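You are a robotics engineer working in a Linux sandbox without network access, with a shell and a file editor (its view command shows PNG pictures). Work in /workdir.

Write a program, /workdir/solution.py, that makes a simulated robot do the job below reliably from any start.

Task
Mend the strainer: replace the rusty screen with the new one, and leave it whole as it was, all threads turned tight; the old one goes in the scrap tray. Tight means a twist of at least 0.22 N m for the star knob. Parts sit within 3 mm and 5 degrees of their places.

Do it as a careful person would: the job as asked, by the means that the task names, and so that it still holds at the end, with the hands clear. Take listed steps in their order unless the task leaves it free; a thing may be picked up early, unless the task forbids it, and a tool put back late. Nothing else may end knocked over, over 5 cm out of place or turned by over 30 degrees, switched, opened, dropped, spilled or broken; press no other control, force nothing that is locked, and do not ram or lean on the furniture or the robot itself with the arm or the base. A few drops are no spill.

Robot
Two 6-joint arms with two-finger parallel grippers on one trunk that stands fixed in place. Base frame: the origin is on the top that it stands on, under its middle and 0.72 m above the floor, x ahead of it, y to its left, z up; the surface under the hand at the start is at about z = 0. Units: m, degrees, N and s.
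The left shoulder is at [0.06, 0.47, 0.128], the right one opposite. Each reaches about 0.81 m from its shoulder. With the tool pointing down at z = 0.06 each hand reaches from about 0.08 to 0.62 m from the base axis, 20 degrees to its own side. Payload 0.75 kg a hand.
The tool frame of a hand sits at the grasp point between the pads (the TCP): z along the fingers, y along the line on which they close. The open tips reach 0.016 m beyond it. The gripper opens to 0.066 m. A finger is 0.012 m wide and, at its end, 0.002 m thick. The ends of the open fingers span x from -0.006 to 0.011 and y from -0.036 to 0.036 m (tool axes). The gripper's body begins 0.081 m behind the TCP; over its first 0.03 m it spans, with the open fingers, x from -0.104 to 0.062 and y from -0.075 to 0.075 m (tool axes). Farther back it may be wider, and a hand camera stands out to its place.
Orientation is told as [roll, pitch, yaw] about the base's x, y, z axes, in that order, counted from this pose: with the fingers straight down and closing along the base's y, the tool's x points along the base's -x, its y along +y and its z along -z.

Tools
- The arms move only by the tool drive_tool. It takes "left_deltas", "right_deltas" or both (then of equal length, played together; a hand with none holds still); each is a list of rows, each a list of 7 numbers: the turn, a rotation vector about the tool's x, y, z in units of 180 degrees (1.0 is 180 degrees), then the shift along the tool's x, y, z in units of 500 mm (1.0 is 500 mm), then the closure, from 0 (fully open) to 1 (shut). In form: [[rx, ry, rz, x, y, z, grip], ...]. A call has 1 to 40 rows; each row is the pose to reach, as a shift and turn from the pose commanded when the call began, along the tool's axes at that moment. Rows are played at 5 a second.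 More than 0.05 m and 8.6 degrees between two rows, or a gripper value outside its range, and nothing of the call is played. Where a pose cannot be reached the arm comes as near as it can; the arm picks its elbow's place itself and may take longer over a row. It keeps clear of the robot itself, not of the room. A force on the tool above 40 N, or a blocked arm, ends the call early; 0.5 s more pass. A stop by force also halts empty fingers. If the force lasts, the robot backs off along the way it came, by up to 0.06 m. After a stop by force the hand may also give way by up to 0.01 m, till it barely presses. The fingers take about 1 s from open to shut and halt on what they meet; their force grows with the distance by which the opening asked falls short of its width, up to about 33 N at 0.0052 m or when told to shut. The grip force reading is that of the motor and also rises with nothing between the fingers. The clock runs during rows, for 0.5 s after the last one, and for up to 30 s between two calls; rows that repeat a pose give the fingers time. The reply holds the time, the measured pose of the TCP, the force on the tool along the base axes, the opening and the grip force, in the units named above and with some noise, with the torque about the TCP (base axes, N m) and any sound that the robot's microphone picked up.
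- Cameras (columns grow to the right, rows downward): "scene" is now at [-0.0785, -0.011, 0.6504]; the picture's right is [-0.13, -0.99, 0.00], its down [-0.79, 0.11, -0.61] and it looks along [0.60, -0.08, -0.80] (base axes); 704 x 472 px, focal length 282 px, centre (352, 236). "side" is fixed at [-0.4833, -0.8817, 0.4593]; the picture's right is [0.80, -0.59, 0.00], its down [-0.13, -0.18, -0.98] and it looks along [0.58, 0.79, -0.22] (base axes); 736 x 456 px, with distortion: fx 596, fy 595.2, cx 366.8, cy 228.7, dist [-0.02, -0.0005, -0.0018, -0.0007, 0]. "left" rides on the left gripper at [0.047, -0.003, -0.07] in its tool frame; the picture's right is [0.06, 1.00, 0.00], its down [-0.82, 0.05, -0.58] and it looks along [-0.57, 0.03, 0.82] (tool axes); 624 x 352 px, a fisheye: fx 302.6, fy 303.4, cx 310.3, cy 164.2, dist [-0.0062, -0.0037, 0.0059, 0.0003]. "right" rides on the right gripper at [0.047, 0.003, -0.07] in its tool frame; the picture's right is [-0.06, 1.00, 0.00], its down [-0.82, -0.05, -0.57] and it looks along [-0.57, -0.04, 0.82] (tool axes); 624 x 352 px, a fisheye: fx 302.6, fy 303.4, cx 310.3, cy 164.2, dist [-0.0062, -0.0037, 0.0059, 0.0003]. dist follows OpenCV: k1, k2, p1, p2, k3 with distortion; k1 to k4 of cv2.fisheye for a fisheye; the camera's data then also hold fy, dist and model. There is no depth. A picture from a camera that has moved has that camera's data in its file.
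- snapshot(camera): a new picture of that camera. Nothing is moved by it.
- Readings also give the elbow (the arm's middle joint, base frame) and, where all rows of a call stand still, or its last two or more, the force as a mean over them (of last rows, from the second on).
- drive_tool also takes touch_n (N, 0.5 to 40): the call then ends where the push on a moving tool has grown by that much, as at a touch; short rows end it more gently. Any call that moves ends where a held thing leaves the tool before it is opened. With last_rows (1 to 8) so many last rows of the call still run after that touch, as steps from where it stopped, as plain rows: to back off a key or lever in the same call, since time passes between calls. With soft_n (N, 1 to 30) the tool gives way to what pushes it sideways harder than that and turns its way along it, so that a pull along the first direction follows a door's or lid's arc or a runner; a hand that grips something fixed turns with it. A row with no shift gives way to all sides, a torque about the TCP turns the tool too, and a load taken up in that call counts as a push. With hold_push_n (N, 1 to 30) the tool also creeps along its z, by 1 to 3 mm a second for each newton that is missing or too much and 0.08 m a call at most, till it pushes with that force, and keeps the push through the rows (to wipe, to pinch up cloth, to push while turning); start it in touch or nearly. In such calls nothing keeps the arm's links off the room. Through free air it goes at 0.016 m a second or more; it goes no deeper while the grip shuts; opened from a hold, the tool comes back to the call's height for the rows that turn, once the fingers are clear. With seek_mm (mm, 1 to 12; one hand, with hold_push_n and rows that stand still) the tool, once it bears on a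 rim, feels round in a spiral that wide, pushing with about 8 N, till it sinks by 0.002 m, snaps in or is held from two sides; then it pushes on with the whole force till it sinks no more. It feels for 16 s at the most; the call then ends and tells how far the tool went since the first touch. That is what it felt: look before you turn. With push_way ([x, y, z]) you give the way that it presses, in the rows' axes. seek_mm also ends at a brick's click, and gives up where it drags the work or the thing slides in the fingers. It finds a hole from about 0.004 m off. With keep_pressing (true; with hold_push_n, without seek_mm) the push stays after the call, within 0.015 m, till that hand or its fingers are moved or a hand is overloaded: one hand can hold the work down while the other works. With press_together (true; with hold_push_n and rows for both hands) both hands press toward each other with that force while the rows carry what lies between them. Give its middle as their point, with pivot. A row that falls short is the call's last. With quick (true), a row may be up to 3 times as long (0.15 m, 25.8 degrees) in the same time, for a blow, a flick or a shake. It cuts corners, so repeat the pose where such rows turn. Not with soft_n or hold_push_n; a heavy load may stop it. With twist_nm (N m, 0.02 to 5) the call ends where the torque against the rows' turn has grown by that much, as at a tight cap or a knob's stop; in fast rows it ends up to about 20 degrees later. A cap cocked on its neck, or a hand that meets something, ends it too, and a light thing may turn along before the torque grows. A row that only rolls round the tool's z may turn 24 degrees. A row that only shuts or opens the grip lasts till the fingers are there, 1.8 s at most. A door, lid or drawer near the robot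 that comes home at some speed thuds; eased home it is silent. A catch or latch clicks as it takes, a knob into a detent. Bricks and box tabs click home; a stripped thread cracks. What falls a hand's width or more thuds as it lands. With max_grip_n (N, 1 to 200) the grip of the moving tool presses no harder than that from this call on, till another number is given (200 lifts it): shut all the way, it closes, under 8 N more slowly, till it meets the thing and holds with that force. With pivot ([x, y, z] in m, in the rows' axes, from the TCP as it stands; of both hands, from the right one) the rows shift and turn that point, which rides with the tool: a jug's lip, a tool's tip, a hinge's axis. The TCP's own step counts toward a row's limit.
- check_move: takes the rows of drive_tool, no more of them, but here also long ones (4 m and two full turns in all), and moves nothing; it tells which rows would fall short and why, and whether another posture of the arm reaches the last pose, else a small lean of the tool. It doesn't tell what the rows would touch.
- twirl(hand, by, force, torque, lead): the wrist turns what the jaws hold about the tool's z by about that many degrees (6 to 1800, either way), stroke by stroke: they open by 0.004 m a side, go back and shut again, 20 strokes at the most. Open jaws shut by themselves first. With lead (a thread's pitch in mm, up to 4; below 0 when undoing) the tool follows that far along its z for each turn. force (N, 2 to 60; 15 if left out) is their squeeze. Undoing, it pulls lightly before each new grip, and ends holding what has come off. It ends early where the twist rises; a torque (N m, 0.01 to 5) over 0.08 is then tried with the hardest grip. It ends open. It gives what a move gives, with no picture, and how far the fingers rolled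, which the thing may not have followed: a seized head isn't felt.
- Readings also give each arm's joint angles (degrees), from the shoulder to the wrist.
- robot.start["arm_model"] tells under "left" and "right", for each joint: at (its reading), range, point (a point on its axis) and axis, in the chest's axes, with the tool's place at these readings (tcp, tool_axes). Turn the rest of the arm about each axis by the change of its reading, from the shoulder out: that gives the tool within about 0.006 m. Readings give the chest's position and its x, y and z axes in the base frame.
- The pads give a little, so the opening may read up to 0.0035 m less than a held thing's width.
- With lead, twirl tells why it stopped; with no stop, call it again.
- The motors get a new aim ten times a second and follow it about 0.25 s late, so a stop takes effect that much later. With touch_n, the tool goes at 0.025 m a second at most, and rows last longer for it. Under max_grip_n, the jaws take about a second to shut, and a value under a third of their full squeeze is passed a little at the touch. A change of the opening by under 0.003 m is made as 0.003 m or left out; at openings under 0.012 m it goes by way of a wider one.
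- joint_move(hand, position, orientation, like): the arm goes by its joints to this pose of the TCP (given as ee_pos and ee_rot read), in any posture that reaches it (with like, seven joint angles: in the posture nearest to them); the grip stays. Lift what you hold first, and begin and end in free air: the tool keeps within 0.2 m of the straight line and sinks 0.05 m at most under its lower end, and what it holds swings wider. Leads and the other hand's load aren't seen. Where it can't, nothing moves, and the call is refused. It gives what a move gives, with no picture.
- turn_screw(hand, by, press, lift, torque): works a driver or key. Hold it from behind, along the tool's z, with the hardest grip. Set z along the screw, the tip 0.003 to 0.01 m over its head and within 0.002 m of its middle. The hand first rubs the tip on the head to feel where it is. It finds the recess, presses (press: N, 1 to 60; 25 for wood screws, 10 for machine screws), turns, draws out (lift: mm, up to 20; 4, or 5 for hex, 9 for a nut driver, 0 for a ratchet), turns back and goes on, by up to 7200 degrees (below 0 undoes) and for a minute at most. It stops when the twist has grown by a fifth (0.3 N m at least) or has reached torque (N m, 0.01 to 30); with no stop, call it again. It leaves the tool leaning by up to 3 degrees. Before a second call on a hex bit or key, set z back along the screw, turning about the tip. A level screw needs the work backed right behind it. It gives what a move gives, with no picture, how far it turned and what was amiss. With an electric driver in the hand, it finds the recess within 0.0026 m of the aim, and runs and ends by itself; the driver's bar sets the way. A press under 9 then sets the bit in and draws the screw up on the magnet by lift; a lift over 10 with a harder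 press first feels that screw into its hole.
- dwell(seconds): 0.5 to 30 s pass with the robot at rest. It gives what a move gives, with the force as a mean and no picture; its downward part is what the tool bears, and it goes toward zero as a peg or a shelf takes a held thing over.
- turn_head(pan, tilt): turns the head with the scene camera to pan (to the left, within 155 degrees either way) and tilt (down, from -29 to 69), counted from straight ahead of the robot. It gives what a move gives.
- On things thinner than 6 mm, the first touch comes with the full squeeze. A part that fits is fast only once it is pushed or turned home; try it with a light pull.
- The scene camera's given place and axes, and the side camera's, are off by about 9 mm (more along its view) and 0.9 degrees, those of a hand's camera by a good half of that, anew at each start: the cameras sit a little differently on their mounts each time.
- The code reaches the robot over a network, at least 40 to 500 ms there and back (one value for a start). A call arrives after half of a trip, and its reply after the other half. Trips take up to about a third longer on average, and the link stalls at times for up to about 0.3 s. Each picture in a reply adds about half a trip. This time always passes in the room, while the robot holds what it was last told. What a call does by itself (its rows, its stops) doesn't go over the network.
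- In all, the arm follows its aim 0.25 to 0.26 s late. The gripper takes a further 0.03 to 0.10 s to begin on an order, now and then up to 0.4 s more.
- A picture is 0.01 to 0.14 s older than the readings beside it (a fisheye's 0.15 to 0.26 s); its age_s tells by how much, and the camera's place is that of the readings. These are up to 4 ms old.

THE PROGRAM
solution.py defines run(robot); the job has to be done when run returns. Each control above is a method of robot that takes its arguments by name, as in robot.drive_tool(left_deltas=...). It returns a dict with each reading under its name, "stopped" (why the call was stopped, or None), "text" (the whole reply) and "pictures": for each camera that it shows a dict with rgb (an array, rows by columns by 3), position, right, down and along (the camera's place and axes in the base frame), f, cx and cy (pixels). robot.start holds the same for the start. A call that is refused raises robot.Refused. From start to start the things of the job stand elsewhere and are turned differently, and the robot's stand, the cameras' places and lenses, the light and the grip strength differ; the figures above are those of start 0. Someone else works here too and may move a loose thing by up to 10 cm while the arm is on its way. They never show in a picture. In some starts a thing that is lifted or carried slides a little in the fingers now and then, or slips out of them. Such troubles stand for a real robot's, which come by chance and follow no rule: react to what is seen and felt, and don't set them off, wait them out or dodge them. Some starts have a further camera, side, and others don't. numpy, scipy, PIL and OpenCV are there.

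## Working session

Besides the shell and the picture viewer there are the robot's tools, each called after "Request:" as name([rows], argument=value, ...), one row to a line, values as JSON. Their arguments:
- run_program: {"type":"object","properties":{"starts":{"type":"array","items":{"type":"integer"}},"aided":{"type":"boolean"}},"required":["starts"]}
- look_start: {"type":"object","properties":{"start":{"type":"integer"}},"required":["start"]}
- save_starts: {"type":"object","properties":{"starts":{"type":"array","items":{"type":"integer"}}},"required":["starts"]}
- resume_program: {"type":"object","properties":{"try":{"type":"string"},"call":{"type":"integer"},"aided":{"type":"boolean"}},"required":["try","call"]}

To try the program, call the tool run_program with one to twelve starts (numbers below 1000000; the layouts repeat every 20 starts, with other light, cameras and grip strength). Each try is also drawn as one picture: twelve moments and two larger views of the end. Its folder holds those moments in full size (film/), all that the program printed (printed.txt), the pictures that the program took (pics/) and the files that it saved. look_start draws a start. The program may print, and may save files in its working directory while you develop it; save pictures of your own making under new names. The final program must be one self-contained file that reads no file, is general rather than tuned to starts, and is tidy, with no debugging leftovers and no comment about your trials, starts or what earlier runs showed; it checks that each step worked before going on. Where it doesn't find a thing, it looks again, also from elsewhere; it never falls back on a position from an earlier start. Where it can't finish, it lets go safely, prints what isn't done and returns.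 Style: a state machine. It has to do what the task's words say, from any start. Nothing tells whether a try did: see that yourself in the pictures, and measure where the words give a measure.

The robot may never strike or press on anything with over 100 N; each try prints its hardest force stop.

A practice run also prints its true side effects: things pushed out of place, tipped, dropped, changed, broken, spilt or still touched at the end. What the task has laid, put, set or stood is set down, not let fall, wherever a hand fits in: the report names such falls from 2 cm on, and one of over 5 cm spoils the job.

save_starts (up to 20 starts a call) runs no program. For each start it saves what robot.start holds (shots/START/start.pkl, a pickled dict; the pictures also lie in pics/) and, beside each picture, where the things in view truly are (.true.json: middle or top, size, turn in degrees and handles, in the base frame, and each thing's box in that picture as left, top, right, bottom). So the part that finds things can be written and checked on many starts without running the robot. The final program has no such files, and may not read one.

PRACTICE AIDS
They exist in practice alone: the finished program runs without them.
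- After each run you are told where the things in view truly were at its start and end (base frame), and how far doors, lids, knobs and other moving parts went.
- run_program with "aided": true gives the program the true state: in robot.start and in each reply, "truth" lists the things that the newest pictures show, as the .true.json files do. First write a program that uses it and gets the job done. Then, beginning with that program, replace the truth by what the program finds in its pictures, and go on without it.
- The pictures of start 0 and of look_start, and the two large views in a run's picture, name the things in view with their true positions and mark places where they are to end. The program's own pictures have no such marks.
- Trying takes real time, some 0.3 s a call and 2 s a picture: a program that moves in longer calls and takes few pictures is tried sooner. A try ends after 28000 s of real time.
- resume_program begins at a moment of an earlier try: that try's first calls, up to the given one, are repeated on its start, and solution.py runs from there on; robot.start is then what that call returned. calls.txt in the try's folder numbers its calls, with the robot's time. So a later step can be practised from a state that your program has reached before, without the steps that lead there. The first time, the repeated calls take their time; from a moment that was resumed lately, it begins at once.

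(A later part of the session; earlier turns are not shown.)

```bash
cd /workdir && cat src/f_bench.py
```

```text
# ---------------------------------------------------------------- the bench

ON_A_LEVEL = sigmas([0.2, 0.2, 5], [5, 5, 0.4])
ANYHOW = sigmas(5, 5)
PAD = 0.01
ALOFT = 0.012
FINGER_ENDS = [(-0.002, 0, 0.016), (0.009, 0, 0.016)]
TILTS = (0, -12, 12, -24, 24, -40, 40)


class Thing:
    """Something on the bench: how it looks, the room that it takes, and its pose while that is known."""

    def __init__(self, name, solids, hull, yaws, likeness_needed, blur=1.8):
        self.name, self.hull, self.blur, self.period = name, hull, blur, 180
        self.place, self.last_seen = None, np.zeros(3)
        self.points = edge_samples(placed(hull), np.ones(3))[0]
        self.height, self.radius = self.points[:, 2].max(), norm(self.points[:, :2], axis=1).max()
        self.solids = self.marks = self.tipped_solids = solids
        self.standing, self.lying, self.likeness_needed = [turn("z", yaw) for yaw in yaws], [], likeness_needed

    def solids_in(self, where):
        return self.solids if lean(where) < 20 else self.tipped_solids

    def looks(self, where):
        return placed(self.solids_in(where), where)

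    def middle(self, where):
        return apply(where, [0, 0, self.height / 2])

    def foot(self, where):
        """The point under the thing's middle that is level with its lowest point."""
        return np.r_[self.middle(where)[:2], apply(where, self.points)[:, 2].min()]

    def turned_back(self, where):
        """Of the upright poses that look like this one, that which is turned most nearly as the thing's place."""
        turns = round((heading(self.place) - heading(where)) / self.period) if lean(where) < 20 else 0
        return where @ turn("z", turns * self.period)


def distinct(thing, poses, distance, degrees):
    """These poses without those that lie near to, and turned like, an earlier one."""
    kept = []
    for where in poses:
        if all(norm(thing.middle(where) - thing.middle(other)) > distance or lean(inv(other) @ where) > degrees
               for other in kept):
            kept.append(where)
    return kept


class Part(Thing):
    """A part of the strainer. Upright, it is gripped along its x axis, and again after each turn by its period."""

    def fitted(self, seat, entry, grip_height, width, period=15, upright=(0,)):
        self.seat, self.entry, self.grip_height, self.width, self.period = seat, entry, grip_height, width, period
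        self.place, self.seated, self.upright, self.rests = seat, True, upright, upright
        self.opening, self.yaw_taken = min(width + 0.02, OPEN_WIDTH), None
        return self

    def may_lie(self, solids, yaws_by_lean):
        """Tell in which other ways the part can come to rest, and how it looks then."""
        self.rests += tuple(yaws_by_lean)
        postures = [turn("z", yaw) @ turn("x", slope) @ turn("z", 30)
                    for slope, yaws in yaws_by_lean.items() for yaw in yaws]
        self.tipped_solids, self.lying = solids, [shift(*-self.foot(posture)) @ posture for posture in postures]
        return self

    def askew(self):
        """Postures about the part's middle that lean every way."""
        oblong = self.period == 180
        return [turn("z", yaw) @ turn("x", slope) @ shift(z=-self.height / 2)
                for slope in np.arange(0, 50 if oblong else min(max(self.rests) + 1, 91 if 180 in self.upright else 121), 15)
                for yaw in np.linspace(0, 360, 60 if oblong else 1 + int(20 * np.sin(np.radians(slope))), False)]

    @property
    def stands(self):
        return lean(self.place) < 20 and self.place[2, 3] < 2.8 * MM

    @property
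    def over_seat(self):
        return lean(self.place) < 20 and norm((self.place - self.seat)[:2, 3]) < 0.015

    def grasps(self, place):
        """Tool poses round the part in a pose, with the fingers closing on a level and ending above its foot."""
        axis, height = place[:3, 2], self.grip_height - PAD
        if lean(place) > 20:
            height = min(height, self.height / 2 + 0.005)
        if abs(axis[2]) > 0.9:
            yaws = heading(place) + np.arange(90, 450, self.period)
        else:
            yaws = np.degrees(np.arctan2(axis[1], axis[0])) + np.array([0, 180])
        tools = [above(apply(place, [0, 0, height]), yaw) @ turn("y", tilt) @ shift(z=-PAD)
                 for yaw in yaws for tilt in TILTS]
        lowest = max(0, self.foot(place)[2]) + 3 * MM
        return [raised(tool, max(0, lowest - apply(tool, FINGER_ENDS)[:, 2].min())) for tool in tools]

    def slant(self, place, tool):
        """By about how many degrees a grasp differs from one straight over the part's top."""
        return 4 * round(min(abs(180 - lean(inv(tool) @ place) - rest) for rest in self.upright) / 4)

    def as_taken(self, tools, place):
        """Sort tool poses: first those that hold the part as it was held on leaving its seat."""
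        return sorted(tools, key=lambda tool: self.yaw_taken is not None
                      and abs(wrap(heading(tool) - heading(place) - self.yaw_taken)) > 8)

    def turned(self, place):
        return [place @ turn("z", yaw) for yaw in range(0, 360, 180 if self.period == 180 else 15)]


class Knob(Part):
    """A star knob. Its turns are counted in degrees from the thread's start."""

    PITCH, THREAD = 0.00125, 2160

    def __init__(self, name, y):
        hull = [Tube(10.5, 0, 8, VAGUE, density=12), Tube(17, 8, 22.9, VAGUE, density=12)]
        super().__init__(name, KNOB, hull, range(0, 60, 5), 0.35)
        self.fitted(shift(0, y, 0.107), 0.013, 0.0235, 0.031, 60)
        self.may_lie(KNOB, {53: range(0, 360, 15), 90: range(0, 360, 15), 180: range(0, 60, 10)})
        self.marks, self.turns, self.tight = KNOB_RING, self.THREAD, True

    @property
    def on_thread(self):
        return raised(self.seat, self.PITCH * (self.THREAD - np.clip(self.turns, 0, self.THREAD)) / 360)

    def grasp_on_thread(self, yaw):
        return above(apply(self.on_thread, [0, 0, self.grip_height]), yaw)


def screen(name, standing, lying, likeness_needed, blur):
    part = Part(name, standing, [Tube(17.8, 0, 67, VAGUE, density=12)], [0], likeness_needed, blur)
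    return part.fitted(shift(z=0.016), 0.04, 0.066, 0.0342, upright=(0, 180)).may_lie(lying, {90: range(0, 180, 10)})


class Bench:
    """All that is known of the bench, in the strainer's frame."""

    def __init__(self):
        self.base, self.overview = EYE, None
        self.knobs = [Knob("left star knob", STUD_Y), Knob("right star knob", -STUD_Y)]
        self.bar = Part("clamp bar", BAR, BAR_HULL, range(0, 180, 5), 0.5)
        self.bar.fitted(shift(z=0.093), 0.027, 0.019, 0.0246, 180)
        self.cover = Part("cover", COVER, COVER_HULL, [0], 0.45)
        self.cover.fitted(shift(z=0.056), 0.027, 0.034, 0.0463).may_lie(COVER, {108: range(0, 360, 15)})
        self.old_screen = screen("rusty screen", RUSTY_SCREEN, RUSTY_SCREEN_LYING, 0.45, 1.8)
        self.new_screen = screen("new screen", NEW_SCREEN, NEW_SCREEN_LYING, 0.22, 0.8)
        self.new_screen.place, self.new_screen.seated = None, False
        self.tray = Thing("scrap tray", TRAY, TRAY_HULL, range(0, 180, 10), 0.4)
        self.leaflet = Thing("leaflet", LEAFLET, LEAFLET_HULL, range(-45, 46, 3), 0.35)
        self.things = [*self.knobs, self.bar, self.cover, self.old_screen, self.new_screen, self.tray, self.leaflet]

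    def surroundings(self, *without):
        return placed(ROBOT_FOOT, self.base) + [
            piece for thing in self.things if thing.place is not None and thing not in without
            for piece in placed(thing.hull, thing.place)]

    def scene(self, *without):
        return placed(BODY) + self.surroundings(*without)

    def seated(self):
        return [thing for thing in self.things if isinstance(thing, Part) and thing.seated]

    def landmarks(self):
        return placed(BODY) + [piece for knob in self.knobs if knob.tight for piece in placed(KNOB_RING, knob.seat)]

    def clearance(self, points, *without):
        return np.min([solid.distance(apply(inv(where), points)) for solid, where in self.scene(*without)], axis=0)

    def ground(self, thing, point):
        """The point of the table, or of the tray's floor, on which a thing would lie."""
        inside = thing is not self.tray and self.tray.place is not None and (
            abs(apply(inv(self.tray.place), point)[:2]) < (0.06, 0.07)).all()
        return np.r_[point[:2], TRAY_FLOOR * inside]

    def may_be_at(self, thing, where):
        """False for a pose on the table that is inside something else, or far behind the robot."""
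        middle = thing.middle(where)[None]
        return not isinstance(thing, Part) or (
            apply(inv(self.base), middle)[0, 0] > -0.15 and self.clearance(middle, thing)[0] > 0.006)

    def spot(self, view, thing, postures, centre, radius):
        """The rough poses in which a thing seems to lie on the table within a radius, the likeliest first."""
        matches = search([view.hide(self.scene(thing))], thing.looks, postures, centre * [1, 1, 0], radius, thing.blur)
        return distinct(thing, [where for score, where in matches[:200]
                                if score > thing.likeness_needed and self.may_be_at(thing, where)], 0.025, 180)[:3]

    def fit_on_level(self, view, thing, solids, where, spread=ON_A_LEVEL):
        level = shift(*thing.foot(where))
        fit = fit_part([view], solids, level, self.scene(thing), spread, (6, 4, 2, 2), inv(level) @ where)
        fit.where = fit.where @ inv(level) @ where
        return fit

    def track(self, view, thing):
        """The exact pose of a thing on the table that lies about as it is thought to, or None."""
        foot, upright = thing.foot(thing.place), lean(thing.place) < 20
        postures = thing.standing if upright else [shift(*-foot) @ thing.place]
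        score, where = search([view], thing.looks, postures, self.ground(thing, foot), 0.012, min(thing.blur, 1.4))[0]
        fit = self.fit_on_level(view, thing, thing.marks if upright else thing.tipped_solids, thing.turned_back(where))
        return fit.where if score > 0.6 * thing.likeness_needed and (fit.good or not upright) else None

    def rate(self, views, thing, where):
        """Fit a rough pose to each view. Gives how well they show the thing there, up to 2, and the mean pose."""
        fits = [self.fit_on_level(view, thing, thing.solids_in(where), where) for view in views]
        steps = np.array([to_vector(inv(where) @ fit.where) for fit in fits])
        merit = np.mean([fit.share + likeness(view, view.slopes(1.0), thing.looks(fit.where), np.zeros((1, 3)),
                                              self.scene(thing))[0] for view, fit in zip(views, fits)])
        discord = max(0, norm(steps[:, 3:].std(0)) - 2 * MM)
        return merit - 100 * discord, thing.turned_back(where @ from_vector(steps.mean(0)))

    def identify(self, views, thing):
        """Yields the merit and the pose of ways in which a thing may lie near where it is thought to be."""
        foot = thing.foot(thing.place)
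        if foot[2] > ALOFT:
            for where in self.perches(views, thing):
                fit = fit_part(views, thing.solids_in(where), where, self.scene(thing), ANYHOW, (8, 6, 4, 2, 2))
                if fit.agreeing > 10 * len(views):
                    yield self.rate(views, thing, fit.where)
            return
        matches = search(views, thing.looks, thing.standing + thing.lying, self.ground(thing, foot), 0.016,
                         min(thing.blur, 1.4))
        possible = [where for _, where in matches[:60] if self.may_be_at(thing, where)]
        yield from sorted((self.rate(views, thing, where) for where in distinct(thing, possible, 0.008, 35)[:5]),
                          key=lambda find: -find[0])

    def perches(self, views, part):
        """Yields rough poses of a part on the strainer: on its way out of its seat, and then anyhow."""
        for where in [part.place] + [raised(part.seat, part.entry * share) for share in (0, 1, 0.5)]:
            if lean(where) < 20:
                yield search(views, part.looks, part.standing, where[:3, 3], 0.002, 1.4)[0][1]
        fields, eye = [view.slopes(2.0) for view in views], views[0].camera[:3, 3]
        for height in (0.1, 0.06):
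            matches = search(views[:1], part.looks, part.askew(), np.array([0, 0, height]), 0.06, 2.5)
            finds = []
            for where in distinct(part, [where for _, where in matches[:150]], 0.012, 20)[:25]:
                ray = (part.middle(where) - eye) / norm(part.middle(where) - eye)
                shifts = (np.arange(-0.03, 0.03, 0.002)[:, None, None] * ray + disc(0.003, 0.0015)).reshape(-1, 3)
                scores = sum(likeness(view, field, part.looks(where), shifts) for view, field in zip(views, fields))
                finds.append((scores.max(), shift(*shifts[scores.argmax()]) @ where))
            yield from (where for _, where in sorted(finds, key=lambda find: -find[0])[:4])

    def sits(self, view, part):
        """Whether a view shows a part in its seat."""
        fit = fit_part([view], part.marks, part.seat, self.scene(part), sigmas(0.3, 2), (4, 3, 2, 2))
        return fit.good and norm((fit.where - part.seat)[:3, 3]) < 3 * MM

    def tray_floor(self, view, load=()):
        """The shares of the tray's floor in a view that are bare red, and that are covered by something rusty."""
        pixels = view.project(apply(self.tray.place, disc(0.045, 0.002) + [0, 0, TRAY_FLOOR]))
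        pixels = pixels[view.hide(load).shows(pixels)]
        if len(pixels) < 100:
            return 0.0, 0.0
        colour = view.sample(pixels[None])[0]
        warm, red = hue_of(colour) < -0.25, colour[:, 1] < 0.53 * colour[:, 0]
        return (warm & red).mean(), (warm & ~red).mean()

    def free_spots(self, part, shoulder):
        """Poses on bare table for a part; first those that are roomy, easy to reach and near to its seat."""
        spots = disc(0.42, 0.02)
        spots = spots[abs(norm((spots - shoulder)[:, :2], axis=1) - 0.37) < 0.19]
        busy = norm(self.overview.slopes(1.5).reshape(*self.overview.blocked.shape, 2, 2), axis=3).max(2) > 0.75
        headroom = np.min([self.clearance(spots + [0, 0, height], part) for height in (0.18, 0.26, 0.34)], axis=0)
        awkward = (4 * np.maximum(0, abs(norm((spots - shoulder)[:, :2], axis=1) - 0.37) - 0.09)
                   + 4 * np.maximum(0, 0.14 - headroom) + 1.5 * np.maximum(0, 0.06 - spots[:, 0]))
        margin, choices = disc(0.02, 0.01)[:, None], []
        for posture in (EYE, turn("z", 90))[:2 if part.period == 180 else 1]:
            points = spots[:, None] + apply(posture, part.points)
            rooms = self.clearance(points.reshape(-1, 3), part).reshape(len(spots), -1).min(1)
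            costs = norm(spots - part.seat[:3, 3], axis=1) + awkward + 12 * np.maximum(0, 0.055 - rooms)
            on_top = apply(inv(self.base), points)[..., 0].min(1) > TABLE_STARTS
            for i in np.flatnonzero(on_top & (rooms > 0.015)):
                pixels = self.overview.project(points[i] * [1, 1, 0] + margin).reshape(-1, 2)
                bare = self.overview.shows(pixels).all() and not busy[tuple(pixels.astype(int).T[::-1])].any()
                if bare and not self.ground(part, spots[i])[2]:
                    choices.append((costs[i], shift(*spots[i]) @ posture))
        spread = []
        for _, where in sorted(choices, key=lambda choice: choice[0]):
            if all(np.abs(where - other).max() > 0.03 for other in spread):
                spread.append(where)
        return spread
```

```bash
cd /workdir && cat src/g_hand.py
```

```text
# ---------------------------------------------------------------- handling

FINGERTIP = 0.016
CLUTTER_HEIGHT = 0.08
LIGHT_PULL = 19.0
LEVERS = np.array([0.4, 0.4, 0.35, 0.2, 0.2, 0.1])
SLIDING = sigmas([0.3, 1.0, 0.3], [0.6, 0.2, 5])


class Hand(Arm):
    """An arm that knows the bench and what it holds."""

    def __init__(self, robot, side, bench):
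        super().__init__(robot, side)
        self.bench, self.held, self.grip, self.parked = bench, None, EYE, False
        self.chance = np.random.default_rng(0)

    @property
    def shoulder(self):
        return apply(self.base(self.errors), self.chain.pivots[0])

    @property
    def load(self):
        return placed(self.held.hull, self.tool @ self.grip) if self.held else []

    def look(self):
        view = self.picture()
        self.sight(view, self.bench.landmarks(), self.bench.surroundings() + self.load)
        return view

    # -- getting about

    def riders(self, width=None):
        """Points on the hand and its load; on the hand alone where an opening is given."""
        if width is not None or self.held is None:
            return hand_points(width or self.width)
        return np.vstack([hand_points(self.width), apply(self.grip, self.held.points)])

    def hang(self, where):
        """How far the hand and its load reach down below the tool in a pose."""
        return where[2, 3] - apply(where, self.riders())[:, 2].min()

    def room(self, path, *without, width=None):
        """How near the hand, its load and the forearm come to anything along a path, or the palm to the table."""
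        base, riders, hand, forearm = self.nudge @ self.base(self.errors), self.riders(width), [], []
        for joints in path:
            tool, pivots, _ = self.chain.forward(joints + self.errors[:6])
            hand.append(apply(base @ tool, riders))
            forearm.append(apply(base, np.linspace(pivots[2], pivots[4], 8)[2:]))
        return min(self.bench.clearance(np.vstack(hand), *without).min(), np.array(hand)[:, :len(PALM), 2].min(),
                   self.bench.clearance(np.vstack(forearm), *without).min() - 0.035)

    def drawn_in(self, target, height):
        """The joints for a pose raised to a height; drawn toward the shoulder and straightened as the reach needs."""
        inward = (self.shoulder - target[:3, 3]) * [1, 1, 0]
        for where in [target] + [above(target[:3, 3], heading(target))] * int(lean(target) < 174):
            for share in np.arange(0, 0.3, 0.02):
                joints = self.posture(shift(*(share * inward)) @ raised(where, height - target[2, 3]))
                if joints is not None:
                    return joints
        return None

    def crossing(self, target, goal, margin):
        """The lowest free way up, across and down to a pose with these joints, or None."""
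        start, needed = self.tool, min(margin, self.room([self.joints]), self.room([goal])) - 2 * MM
        lowest = max(start[2, 3], target[2, 3])
        if norm((target - start)[:2, 3]) > 0.02:
            lowest = max(lowest, CLUTTER_HEIGHT + max(self.hang(start), self.hang(target)))
        over_strainer = [pose(where[:3, :3], [0.02, 0, 0]) for where in (start, target)]
        for height in np.arange(lowest, max(0.37, lowest + MM), 0.02):
            for via in ([], over_strainer):
                corners = [self.drawn_in(where, height) for where in (start, *via, target)]
                if all(corner is not None for corner in corners):
                    path = self.subdivided([self.joints, *corners, goal])
                    if self.room(path) >= needed:
                        return path
        return None

    def detour(self, goal, margin):
        """A way to these joints that is grown at random from both ends, gaining room and height; or None."""
        def measure(joints):
            tool = self.model_tool(joints, self.errors)
            return tool[:3, 3], self.room([joints]), tool[2, 3] - self.hang(tool)

        def free(joints):
            point, room, height = measure(joints)
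            return (room + 2 * MM > min(margin, *(r + 0.05 * norm(point - p) for p, r, _ in ends)) and
                    height + 2 * MM > min(CLUTTER_HEIGHT, *(h + 0.7 * norm((point - p)[:2]) for p, _, h in ends)))

        def steps(start, aim):
            return np.linspace(start, aim, int(norm((aim - start) * LEVERS) / 0.012) + 2)[1:]

        def grow(tree, aim):
            branch = min(tree, key=lambda branch: norm((branch[-1] - aim) * LEVERS))
            for joints in itertools.takewhile(free, steps(branch[-1], aim)):
                branch = branch + [joints]
                tree.append(branch)
            return branch

        ends, trees = [measure(self.joints), measure(goal)], [[[self.joints]], [[goal]]]
        for side in [0, 1] * 150:
            swing = self.chance.normal(0, np.radians([20, 15, 25, 5, 12, 70])) * self.chance.uniform(0.15, 1)
            swing[4] -= swing[1] + swing[2]
            near = trees[side][self.chance.integers(len(trees[side]))][-1]
            branch = grow(trees[side], np.clip(near + swing, *EASY_JOINTS))
            other = grow(trees[1 - side], branch[-1])
            if np.allclose(branch[-1], other[-1]):
                way, corners = (branch + other[::-1])[::-1 if side else 1], [self.joints]
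                while len(way) > 1:
                    way = way[next((i for i in range(len(way) - 1, 1, -3) if all(map(free, steps(way[0], way[i])))), 1):]
                    corners.append(way[0])
                return self.subdivided(corners)
        return None

    def route(self, target, margin):
        """A way to a pose that keeps clear of everything, or None."""
        goal = self.posture(target)
        return None if goal is None else (self.crossing(target, goal, margin) or self.crossing(target, goal, margin / 2)
                                          or self.detour(goal, margin * 0.7))

    def subdivided(self, corners):
        path = []
        for a, b in zip(corners, corners[1:]):
            length = norm((self.chain.forward(a)[0] - self.chain.forward(b)[0])[:3, 3])
            count = int(np.ceil(max(length / 0.025, np.degrees(np.abs(b - a).max()) / 7, 1)))
            path += list(np.linspace(a, b, count + 1)[1:]) + [b] * int(length > 0.02)
        return path

    def try_to_go(self, targets, margin=0.02):
        """Travel to the first of these poses to which there is a way. Gives that pose, or None."""
        for target in itertools.islice(targets, 8):
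            path = self.route(target, margin)
            if path is not None:
                self.parked = False
                self.travel(path)
                self.nudge = EYE
                return target
        return None

    def go(self, targets, margin=0.02):
        target = self.try_to_go(targets, margin)
        if target is None:
            raise Trouble(f"the {self.side} hand finds no free way")
        return target

    def ranked(self, targets, lift=0.0, least_room=0.004, without=(), width=None):
        """Those poses that the hand can take and rise from; the roomy and near ones first."""
        choices = []
        for target in targets:
            path = [self.posture(target)] + ([self.posture(raised(target, lift))] if lift else [])
            if all(joints is not None for joints in path):
                room = self.room(path, *without, width=width)
                if room > least_room:
                    strain = np.maximum(0, np.abs(path[0][2:]) - np.radians([145, 30, 110, 125])).sum()
                    effort = abs(path[0][5] - self.joints[5]) + 4 * strain
                    choices.append((effort - 300 * min(room - least_room, 0.016), target))
        return [target for _, target in sorted(choices, key=lambda choice: choice[0])]

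    def viewpoints(self, point, radius):
        """Poses from which the camera has a free view of what lies within a radius of a point."""
        def sees(tool):
            eye = apply(tool @ self.mount, np.zeros(3))
            distance = norm(point - eye)
            return cast(self.bench.scene(), eye, (point - eye)[None] / distance)[0][0] > distance - radius

        for back in (0, 0.04, 0.08, 0.12):
            tools = [above(point, yaw) @ shift(0.04 + back / 2, 0, -0.05 - 1.5 * radius - back)
                     for yaw in range(0, 360, 30)]
            tools = self.ranked([tool for tool in tools if sees(tool)], least_room=0.02)
            if tools:
                return tools
        return []

    def rest_pose(self):
        return self.base_guess @ above((0.2, 0.36 if self.side == "left" else -0.36, 0.33), 0)

    def park(self):
        if self.parked:
            return
        if self.bench.overview is None:
            corners = [self.drawn_in(self.tool, max(self.tool[2, 3], 0.33)), self.posture(self.rest_pose())]
            self.travel(self.subdivided([self.joints] + [joints for joints in corners if joints is not None]))
        else:
            self.go([self.rest_pose()])
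        self.parked = True

    def learn_errors(self):
        """Look at the strainer from several sides, until the arm knows where it truly is."""
        rolls = []
        while len(self.sightings) < 4:
            if self.closure:
                self.set_opening(OPEN_WIDTH)
            depth, margin = (0.2, 0.045) if len(self.sightings) < 2 else (0.15, 0.025)
            choices = []
            for yaw, further in itertools.product(range(0, 360, 20), (0, 0.05, 0.1, 0.15)):
                ahead = 0.03 + 0.045 * abs(np.sin(np.radians(yaw))) + further
                for tool in self.ranked([above((0, 0, 0.04), yaw) @ shift(ahead, 0, -depth)], least_room=margin):
                    roll = self.posture(tool)[5]
                    novelty = min([abs(roll - other) for other in rolls] + [1.2])
                    choices.append((novelty - 4 * further - 0.1 * abs(roll - self.joints[5]), tool))
            if len(rolls) == 8 or not choices:
                raise Trouble(f"the {self.side} hand cannot make out the strainer")
            self.go([tool for _, tool in sorted(choices, key=lambda choice: -choice[0])], margin)
            self.look()
            rolls.append(self.joints[5])

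    # -- holding

    def holds(self, part):
        return part.width - 3.5 * MM < self.width < 2 * part.radius + 3.5 * MM

    def still_holds(self):
        if self.held and not self.holds(self.held):
            self.held.last_seen, self.held = self.tool[:3, 3], None
        return self.held is not None

    def check_hold(self):
        part = self.held
        if not self.still_holds():
            raise Trouble(f"the {part.name} has slipped out")

    def regauge(self):
        """Find how far the held part has slid in the fingers. False where it does not look as it should."""
        part, view = self.held, self.look()
        tool = view.camera @ inv(self.mount)
        slides = np.arange(-6, 18, 0.5)[:, None] * MM * tool[:3, 2]
        scores = likeness(view, view.slopes(1.2), placed(part.marks, tool @ self.grip), slides)
        start = shift(*slides[scores.argmax()]) @ tool
        fit = fit_part([view], part.marks, start, self.bench.scene(), SLIDING, (4, 3, 2, 2), offset=self.grip)
        if not fit.good:
            return False
        self.grip = inv(tool) @ fit.where @ self.grip
        return True

    def sink(self, target, stride):
        """Go down to a pose, pushing only lightly if something is in the way. Gives the height left."""
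        aim = target
        for _ in range(2):
            if not self.follow(self.plan([aim], stride)):
                raise Trouble(f"the {self.side} hand met something: {self.reply['stopped']}")
            left = self.off(target)[2]
            if left < 1.5 * MM:
                break
            aim = raised(target, -min(left, 3 * MM))
        return left

    def rise(self, height, stride=0.008):
        tool = self.tool
        self.move(above(tool[:3, 3] + [0, 0, height], heading(tool)) if lean(tool) > 177 else raised(tool, height),
                  stride=stride)

    def back_off(self, height, most):
        """Rise straight toward a height, as far as the reach allows."""
        for rise in np.arange(min(height - self.tool[2, 3], most), 0, -0.01):
            if self.posture(raised(self.tool, rise)) is not None:
                return self.rise(rise)

    def grasps(self, part, place):
        """The poses that the hand can take to grip a part as nearly from its top as there is room for."""
        slant = partial(part.slant, place)
        for _, grasps in itertools.groupby(sorted(part.grasps(place), key=slant), slant):
            tools = self.ranked(grasps, part.entry + 0.025, 0.001, self.bench.seated() if part.seated else [part],
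                                part.opening)
            if tools:
                return part.as_taken(tools, place)
        return []

    def reach_for(self, part, grasp):
        """Bring the open fingers down round a part."""
        over = apply(part.place, part.points)[:, 2].max() + FINGERTIP + 0.014 - grasp[2, 3]
        self.set_opening(part.opening)
        self.go([raised(grasp, over)])
        view = self.look()
        if part.foot(part.place)[2] < ALOFT:
            found = self.bench.track(view, part)
            if found is None:
                raise Trouble(f"the {part.name} is not where it was")
            part.place, wanted = found, grasp
            grasp = min(part.grasps(found), key=lambda tool: norm(to_vector(inv(wanted) @ tool)))
        self.settle(raised(grasp, over), 0.8 * MM)
        if self.sink(grasp, 0.006) > 4 * MM:
            raise Trouble(f"the fingers do not get down beside the {part.name}")

    def pick_up(self, part, grasp):
        self.reach_for(part, grasp)
        self.set_opening(0)
        if not self.holds(part):
            raise Trouble(f"the fingers missed the {part.name}")
        if not part.seated:
            across = (self.tool[:3, 3] - part.foot(part.place)) @ self.tool[:3, 1] * self.tool[:3, 1] * [1, 1, 0]
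            part.place = shift(*across) @ part.place
        if part.stands:
            fit = fit_part([self.picture()], part.marks, part.place, self.bench.scene(part), ON_A_LEVEL, (8, 4, 2, 2))
            if not fit.good:
                raise Trouble(f"the {part.name} does not look right in the fingers")
            part.place = fit.where
        self.lift(part)

    def lift(self, part):
        self.held, self.grip = part, inv(self.tool) @ part.place
        if part.seated and not isinstance(part, Knob):
            part.yaw_taken = heading(self.tool)
        foot = part.foot(part.place)[2]
        height = part.seat[2, 3] + part.entry + 0.022 - foot if foot > ALOFT else 0.02
        part.place, part.seated = None, False
        self.rise(max(height, 0.006), 0.005)
        self.check_hold()

    def let_go(self):
        """Open the fingers and rise clear of the part, which stays where it is."""
        part, self.held = self.held, None
        part.place = self.tool @ self.grip
        self.set_opening(part.opening)
        self.rise(apply(part.place, part.points)[:, 2].max() + FINGERTIP + 0.025 - self.tool[2, 3])

    def landings(self, part, grip, spots, *without):
        """Tool poses that set a held part down on one of these spots, in the most upright rest that they can.

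        A part that cannot be stood up at once is laid so that the next grip gets nearer to its top.
        """
        def leads_on(place):
            return any(part.slant(place, tool) < max(rest - 30, 45) for tool in self.grasps(part, place)[:1])

        def touching_down(tilt):
            tool = above(np.zeros(3), 90) @ turn("y", tilt)
            return shift(*-part.foot(tool @ grip)) @ tool

        slant = np.degrees(np.arctan2(grip[0, 2], -grip[2, 2]))
        for rest, slack in itertools.product(part.rests, (0, 10, 20)):
            tilt = slant - np.copysign(rest, slant)
            level = touching_down(tilt - np.copysign(slack, tilt))
            at_rest = inv(level) @ touching_down(tilt) @ grip
            if slack <= abs(tilt) and min(apply(level, FINGER_ENDS)[:, 2].min(),
                                          apply(level, PALM)[:, 2].min() - 0.012) > 0:
                for spot in spots:
                    tools = self.ranked([where @ level for where in part.turned(spot)], 0.07, 0.012, without,
                                        part.opening)
                    yield from itertools.islice(
                        (tool for tool in tools if rest in part.upright or leads_on(tool @ at_rest)), 1)

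    def has_room_for(self, part):
        grip = inv(above((0, 0, part.grip_height), 90))
        return any(True for _ in self.landings(part, grip, self.bench.free_spots(part, self.shoulder)))

    def hover(self, spots, height, *without):
        """Bring the held part over the first of these spots that the hand can get to. Gives the pose for landing."""
        over = self.go(raised(tool, height) for tool in self.landings(self.held, self.grip, spots, *without))
        self.settle(over, 2 * MM)
        self.check_hold()
        place = raised(over @ self.grip, -height)
        if lean(place) < 20:
            self.regauge()
        return place @ inv(self.grip)

    def put_down(self, landing):
        self.follow(self.plan([raised(landing, -2.5 * MM)], 0.004))
        self.check_hold()
        self.let_go()

    def put_aside(self):
        self.put_down(self.hover(self.bench.free_spots(self.held, self.shoulder), 0.02))

    # -- fitting

    def insert(self, seat):
        """Lower the held part into its seat, feeling round for it where it does not go in at once."""
        part = self.held
        entry = part.seat[2, 3] + part.entry - seat[2, 3]
        tools = self.ranked([where @ inv(self.grip) for where in part.turned(seat)], entry + 0.025, -0.002,
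                            self.bench.seated(), part.opening)
        over = self.go(raised(tool, entry + 0.022) for tool in part.as_taken(tools, seat))
        self.lower_into(raised(over, -entry - 0.022) @ self.grip, entry)

    def lower_into(self, seat, entry):
        part = self.held
        for dx, dy in [(0, 0), (0, 0), (1, 0), (-1, 0), (0, 1), (0, -1)]:
            self.check_hold()
            if not self.regauge():
                raise Trouble(f"the {part.name} has shifted in the fingers")
            target = shift(dx * MM, dy * MM) @ seat @ inv(self.grip)
            self.settle(raised(target, entry + 0.004), 0.3 * MM, self.grip)
            entered = entry < 0.01 or self.sink(raised(target, entry - 0.008), 0.002) < 4 * MM
            if entered:
                self.follow(self.plan([raised(target, -2 * MM)], 0.002))
                self.check_hold()
                if self.off(seat @ inv(self.grip))[2] > 2.5 * MM:
                    self.regauge()
                if self.off(seat @ inv(self.grip))[2] < 3 * MM:
                    return
            self.move(raised(seat @ inv(self.grip), entry + 0.012), stride=0.005)
        raise Trouble(f"the {part.name} does not go into its seat")

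    # -- turning

    def sweep(self, point):
        """The lowest and highest yaw between which the hand is free to roll over a point."""
        joints = self.posture(above(point, heading(self.tool)))
        if joints is None:
            joints = self.posture(above(point, heading(self.tool) + 180))
        if joints is None:
            raise Trouble(f"the {self.side} hand cannot reach the knob")
        middle = np.r_[joints[:5], 0]
        way = np.sign(self.chain.forward(middle)[2][5, 2])
        rolls = np.arange(-165, 166, 5)
        free = [self.room([np.r_[joints[:5], way * np.radians(roll)]], *self.bench.seated(), width=0.05) > 0.015
                for roll in rolls]
        runs = [list(run) for is_free, run in itertools.groupby(zip(rolls, free), lambda pair: pair[1]) if is_free]
        run = max(runs, key=len, default=[])
        if len(run) < 28:
            raise Trouble("there is no room to turn the knob")
        yaw = heading(self.model_tool(middle, self.errors))
        return yaw + run[0][0], yaw + run[-1][0]

    def tug(self):
        """Pull lightly at what the fingers hold. True where it stays fast; the pull is then taken off again."""
        start, command = self.tool, self.command
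        moved = self.follow(self.plan([raised(start, 0.006)], 0.003))
        for _ in range(8):
            if not moved or self.force[2] < -LIGHT_PULL:
                break
            if self.off(start)[2] > 0.008:
                return False
            moved = self.nudge_by([shift(z=-0.003)])
        self.drive([command])
        return True

    def tighten(self, twist):
        """Turn on in small steps until the twist is there. False where the wrist runs out of turn before."""
        twists = []
        while len(twists) < 24 and abs(self.commanded[5]) < np.radians(168):
            self.nudge_by([turn("z", 2.5)] * 3)
            twists.append(self.twist)
            if len(twists) > 1 and np.mean(twists[-2:]) > twist:
                return True
        return False

    def wind_back(self, degrees):
        self.set_opening(0.05)
        self.nudge_by(rolled(degrees, 22))

    def centre_on(self, target):
        for _ in range(3):
            if norm(self.off(target) * [1, 1, 0.5]) > 1.2 * MM:
                self.move(target)


def rolled(degrees, step):
    """Steps that roll the tool anticlockwise, as seen from above."""
    count = int(np.ceil(abs(degrees) / step))
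    return [turn("z", -degrees * i / count) for i in range(1, count + 1)]
```

```bash
cd /workdir && cat src/h_job.py
```

```text
# ---------------------------------------------------------------- the job

HEAD_POSES = [(5, 62), (-15, 56), (25, 56), (5, 48), (5, 69)]
TIGHT_TWIST = 0.42
MOST_FAILURES = 10
SURE, LIKELY = 1.2, 0.7


class Job:
    """The steps of the job. Each may be begun again after trouble, and raises Trouble unless it has worked."""

    def __init__(self, robot):
        self.robot, self.bench, self.head, self.head_base = robot, Bench(), None, EYE
        self.hands = [Hand(robot, side, self.bench) for side in ("left", "right")]
        self.hand = self.hands[0]

    def use(self, hand):
        for other in self.hands:
            if other is not hand:
                other.park()
        self.hand = hand
        hand.learn_errors()
        self.bench.base = hand.base(hand.errors)
        return hand

    def nearest_hands(self, *places):
        return sorted(self.hands, key=lambda hand: max(norm(place[:2, 3] - hand.shoulder[:2]) for place in places))

    # -- finding things

    def overviews(self, most=None):
        for head in HEAD_POSES[:most]:
            self.withdraw()
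            if head != self.head:
                self.robot.turn_head(pan=head[0], tilt=head[1])
                self.robot.dwell(seconds=0.5)
                self.head = head
            picture = self.robot.snapshot(camera="scene")["pictures"]["scene"]
            yield View(picture, self.head_base @ camera_pose(picture))

    def close_views(self, hands, point, radius, count):
        """Views of a point from up to so many sides, by the first of these hands that gets any."""
        views = []
        for hand in hands:
            if not views and hand.viewpoints(point, radius):
                self.use(hand).set_opening(OPEN_WIDTH)
                tools = hand.viewpoints(point, radius)
                while len(views) < count and (reached := hand.try_to_go(tools)) is not None:
                    views.append(hand.look())
                    tools = [tool for tool in tools if abs(wrap(heading(tool) - heading(reached))) > 75]
        return views

    def survey(self):
        bench = self.bench
        if bench.overview is None:
            self.find_strainer()
        for thing in (bench.leaflet, bench.tray, bench.new_screen):
            if thing.place is None:
                thing.place = next(self.hunt(thing), None)
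            if thing.place is None:
                raise Trouble(f"the {thing.name} is not to be found")

    def find_strainer(self):
        for view in self.overviews():
            score, where = search([view], partial(placed, BODY), [turn("z", yaw) for yaw in range(-90, 90, 15)],
                                  np.array([0.25, 0, 0]), 0.3, 1.8)[0]
            fit = fit_part([view], BODY, where, [], sigmas([0.01, 0.01, 10], [10, 10, 0.01]), (5, 3, 2, 2))
            if score > 0.3 and fit.share > 0.35:
                self.bench.base = self.head_base = inv(fit.where)
                self.bench.overview, view.camera = view, self.head_base @ view.camera
                for hand in self.hands:
                    hand.base_guess = self.bench.base
                return
        raise Trouble("the strainer is not to be seen")

    def scan(self, thing, centre):
        """Yields where a thing may lie, as a hand sees it from high over a point of the table."""
        for view in self.close_views(self.nearest_hands(shift(*centre)), np.r_[centre[:2], 0.13], 0.05, 1):
            yield from self.bench.spot(view, thing, thing.standing + thing.lying[::2], centre, 0.2)

    def hunt(self, thing):
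        """Look all over the table for a thing, from the head and then with the hands. Yields where it may be."""
        bench = self.bench
        for view in self.overviews(None if thing is bench.leaflet else 2):
            middle = np.array([0.2 if thing is bench.leaflet else 0.05, 0, 0])
            yield from bench.spot(view, thing, thing.standing, middle, 0.42)
        for centre in sorted(disc(0.42, 0.16), key=lambda centre: norm(centre - thing.last_seen)):
            if thing is not bench.leaflet and apply(inv(bench.base), centre)[0] > -0.1:
                yield from self.scan(thing, centre)

    def near_guesses(self, thing):
        """Yields where a thing may be: where it was, on the strainer if it slipped out there, or near by."""
        if thing.place is not None:
            thing.last_seen = thing.place[:3, 3]
            yield thing.place
        if isinstance(thing, Part) and norm(thing.last_seen[:2]) < 0.08:
            yield raised(thing.seat, thing.entry)
        yield from self.scan(thing, thing.last_seen)

    def locate(self, thing, *goals):
        """Make sure how a thing lies, from close by and from several sides. Gives a view that shows it."""
        doubtful, far_guesses = [], ([guess] for guess in self.hunt(thing))
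        for guesses in itertools.chain([self.near_guesses(thing)], far_guesses):
            finds = []
            for guess in guesses:
                top = np.r_[thing.foot(guess)[:2], apply(guess, thing.points)[:, 2].max()]
                if top[2] > 0.07 or all(norm((top - other)[:2]) > 0.012 for other in doubtful):
                    thing.place = guess
                    views = self.close_views(self.nearest_hands(guess, *goals), top, thing.radius, 3)
                    for merit, where in self.bench.identify(views, thing) if views else ():
                        finds.append((merit, where, views[0]))
                        if merit > SURE:
                            thing.place = where
                            return views[0]
                    thing.place, doubtful = None, doubtful + [top]
            if finds and max(find[0] for find in finds) > LIKELY:
                _, thing.place, view = max(finds, key=lambda find: find[0])
                return view
        raise Trouble(f"the {thing.name} is not to be found")

    # -- moving parts

    def take(self, part, hands):
        """Pick a part up with the first of these hands that can."""
        for hand in hands:
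            if hand.grasps(part, part.place):
                for grasp in self.use(hand).grasps(part, part.place)[:1]:
                    hand.pick_up(part, grasp)
                    return hand
        raise Trouble(f"there is no way to grip the {part.name}")

    def put_in_order(self, part, *goals):
        """See that a loose part stands upright on the table; tip it up grip by grip where it has fallen over."""
        for _ in range(8):
            self.locate(part, *goals)
            if part.stands:
                return
            if isinstance(part, Knob) and part.over_seat:
                part.seated, part.turns = True, 0
                self.unscrew(part)
            else:
                self.take(part, self.nearest_hands(part.place)).put_aside()
        raise Trouble(f"the {part.name} cannot be stood up")

    def set_aside(self, hand):
        part = hand.held
        hand.put_aside()
        found = self.bench.track(hand.look(), part)
        part.place = part.place if found is None else found
        if found is None or not part.stands:
            raise Trouble(f"the {part.name} does not stand where it was put")

    def remove(self, part):
        if part.seated:
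            hands = sorted(self.nearest_hands(part.seat), key=lambda hand: not hand.has_room_for(part))
            self.set_aside(self.take(part, hands))
        else:
            self.put_in_order(part)

    def scrapped(self):
        return self.bench.tray_floor(self.locate(self.bench.tray))[1] > 0.04

    def scrap(self):
        tray, part = self.bench.tray, self.bench.old_screen
        if self.scrapped() and not part.seated:
            return
        if not part.seated:
            self.put_in_order(part, tray.place)
        hand = self.take(part, self.nearest_hands(part.place, tray.place))
        landing = hand.hover([raised(tray.place, TRAY_FLOOR)], tray.height + 0.015, tray)
        if self.bench.tray_floor(hand.look(), hand.load)[0] < 0.8:
            raise Trouble("the scrap tray is not under the hand")
        hand.put_down(landing)
        if not self.scrapped():
            raise Trouble("the rusty screen is not in the scrap tray")

    def fetch(self, part):
        """Get a part into a hand from straight above, ready for its seat."""
        self.put_in_order(part, part.seat)
        hand = self.take(part, self.nearest_hands(part.place, part.seat))
        if lean(hand.tool) < 174:
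            raise Trouble(f"the {part.name} is gripped askew")
        return hand

    def fit(self, part):
        hand = self.fetch(part)
        hand.insert(part.seat)
        hand.let_go()
        if not self.bench.sits(hand.look(), part):
            raise Trouble(f"the {part.name} does not sit in its place")
        part.place, part.seated = part.seat, True

    # -- the knobs

    def grasp_knob(self, knob, undo):
        """Bring the open fingers round a knob on its stud. Gives the hand, its yaw and the limits of its yaw."""
        knob.place = knob.on_thread
        self.locate(knob)
        if not knob.over_seat:
            knob.seated = False
            raise Trouble(f"the {knob.name} has fallen off its stud")
        low, high = self.hand.sweep(knob.grasp_on_thread(0)[:3, 3])
        flat = heading(knob.place) + 90
        yaw = low + (flat - low) % 60 if undo else high - (high - flat) % 60
        knob.place = knob.on_thread @ turn("z", yaw - 90)
        self.hand.reach_for(knob, knob.grasp_on_thread(yaw))
        return self.hand, yaw, low, high

    def unscrew(self, knob):
        if not knob.seated:
            return self.put_in_order(knob)
        hand, yaw, _, high = self.grasp_knob(knob, undo=True)
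        knob.tight, stroke = False, (high - yaw) // 60 * 60
        while True:
            hand.centre_on(knob.grasp_on_thread(yaw))
            hand.set_opening(0)
            if not hand.holds(knob):
                raise Trouble(f"the fingers missed the {knob.name}")
            if knob.turns == 0 and not hand.tug():
                break
            if not hand.nudge_by(rolled(stroke, 8 if knob.turns >= knob.THREAD else 20)):
                raise Trouble(f"the {knob.name} does not turn")
            knob.turns -= stroke
            knob.place = knob.on_thread @ turn("z", heading(hand.tool) - 90)
            if knob.turns <= 0 and not hand.tug():
                break
            if knob.turns < -1500:
                knob.turns = 0
                raise Trouble(f"the {knob.name} does not come off")
            hand.wind_back(-stroke)
        knob.place = raised(knob.place, hand.tool[2, 3] - knob.grip_height - knob.place[2, 3])
        hand.lift(knob)
        self.set_aside(hand)

    def start_thread(self, knob):
        """Set a knob on its stud and turn it until it holds against a light pull."""
        hand = self.fetch(knob)
        knob.turns = 0
        low, high = hand.sweep(knob.grasp_on_thread(0)[:3, 3])
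        entry, stroke = knob.seat[2, 3] + knob.entry - knob.on_thread[2, 3], (high - low - 20) // 60 * 60
        seat = knob.on_thread @ turn("z", high - heading(inv(hand.grip)))
        hand.go([raised(seat @ inv(hand.grip), entry + 0.022)])
        for _ in range(3):
            hand.lower_into(seat, entry)
            hand.nudge_by(rolled(-stroke, 10))
            hand.check_hold()
            if hand.tug():
                hand.held, knob.place, knob.seated, knob.turns = None, seat, True, stroke
                hand.wind_back(stroke)
                return hand, high, low, high
            hand.rise(0.012)
            hand.nudge_by(rolled(stroke, 22))
        raise Trouble(f"the {knob.name} does not catch its thread")

    def screw_on(self, knob):
        if knob.seated and knob.turns <= 0:
            self.unscrew(knob)
        hand, yaw, low, high = self.grasp_knob(knob, undo=False) if knob.seated else self.start_thread(knob)
        free_twists = []
        while not knob.tight:
            hand.centre_on(knob.grasp_on_thread(yaw))
            hand.set_opening(0)
            if not hand.holds(knob):
                raise Trouble(f"the fingers missed the {knob.name}")
            stroke, start = (yaw - low - 20) // 60 * 60, heading(hand.command)
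            nearly_home = knob.turns + stroke > knob.THREAD - 360
            hand.nudge_by(rolled(-stroke, 6 if nearly_home else 16), twist_nm=0.15)
            free_twist = np.median(free_twists) if free_twists else 0.06
            if hand.reply["stopped"] or hand.twist > free_twist + 0.12:
                knob.tight = hand.tighten(free_twist + TIGHT_TWIST)
            elif not nearly_home:
                free_twists.append(hand.twist)
            turned = round(start - heading(hand.command) + 15) % 360 - 15
            knob.turns += turned
            if knob.turns > knob.THREAD + 1500:
                knob.turns = knob.THREAD
                raise Trouble(f"the {knob.name} does not get tight")
            back = 0 if knob.tight else (high + 1 - yaw + turned) // 60 * 60
            hand.wind_back(back)
            yaw += back - turned
        hand.rise(0.05)
        if knob.turns < knob.THREAD - 720:
            self.unscrew(knob)
            raise Trouble(f"the {knob.name} jams before it is down")
        knob.place, knob.turns = knob.seat, knob.THREAD

    # -- trouble and the end

    def recover(self):
        """Get the working hand empty and up into free air."""
        hand = self.hand
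        if hand.parked or self.bench.overview is None:
            return
        if hand.still_holds():
            hand.back_off(0.19, 0.02)
            hand.put_aside()
        else:
            hand.set_opening(max(hand.width, 0.05))
            hand.back_off(0.17, 0.045)

    def put_back(self):
        """Leave what the hand still holds in its seat on the strainer."""
        hand, part = self.hand, self.hand.held
        if part:
            hand.insert(part.on_thread if isinstance(part, Knob) else part.seat)
            hand.let_go()

    def withdraw(self):
        for hand in self.hands:
            hand.park()


def steps_of(job):
    bench = job.bench
    return [("look over the bench", job.survey),
            *((f"unscrew the {knob.name}", partial(job.unscrew, knob)) for knob in bench.knobs[::-1]),
            ("lift off the clamp bar", partial(job.remove, bench.bar)),
            ("lift off the cover", partial(job.remove, bench.cover)),
            ("scrap the rusty screen", job.scrap),
            ("put in the new screen", partial(job.fit, bench.new_screen)),
            ("put on the cover", partial(job.fit, bench.cover)),
            ("put on the clamp bar", partial(job.fit, bench.bar)),
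            *((f"screw on the {knob.name}", partial(job.screw_on, knob)) for knob in bench.knobs),
            ("take the hands away", job.withdraw)]


class State(enum.Enum):
    WORKING, RECOVERING, GIVING_UP, FINISHED = range(4)


def succeeds(robot, action):
    try:
        action()
    except (Trouble, robot.Refused) as trouble:
        print(f"trouble: {trouble}")
        return False
    return True


def run(robot):
    job = Job(robot)
    steps, state, failures = steps_of(job), State.WORKING, 0
    while state is not State.FINISHED:
        if state is State.GIVING_UP:
            for action in (job.recover, job.put_back, job.withdraw):
                succeeds(robot, action)
            print("not done: " + "; ".join(name for name, _ in steps))
            state = State.FINISHED
        elif not succeeds(robot, job.recover if state is State.RECOVERING else steps[0][1]):
            failures += 1
            state = State.RECOVERING if failures < MOST_FAILURES else State.GIVING_UP
        elif state is State.RECOVERING:
            state = State.WORKING
        else:
            print(f"done: {steps[0][0]}")
            steps, failures = steps[1:], 0
            state = State.WORKING if steps else State.FINISHED
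```

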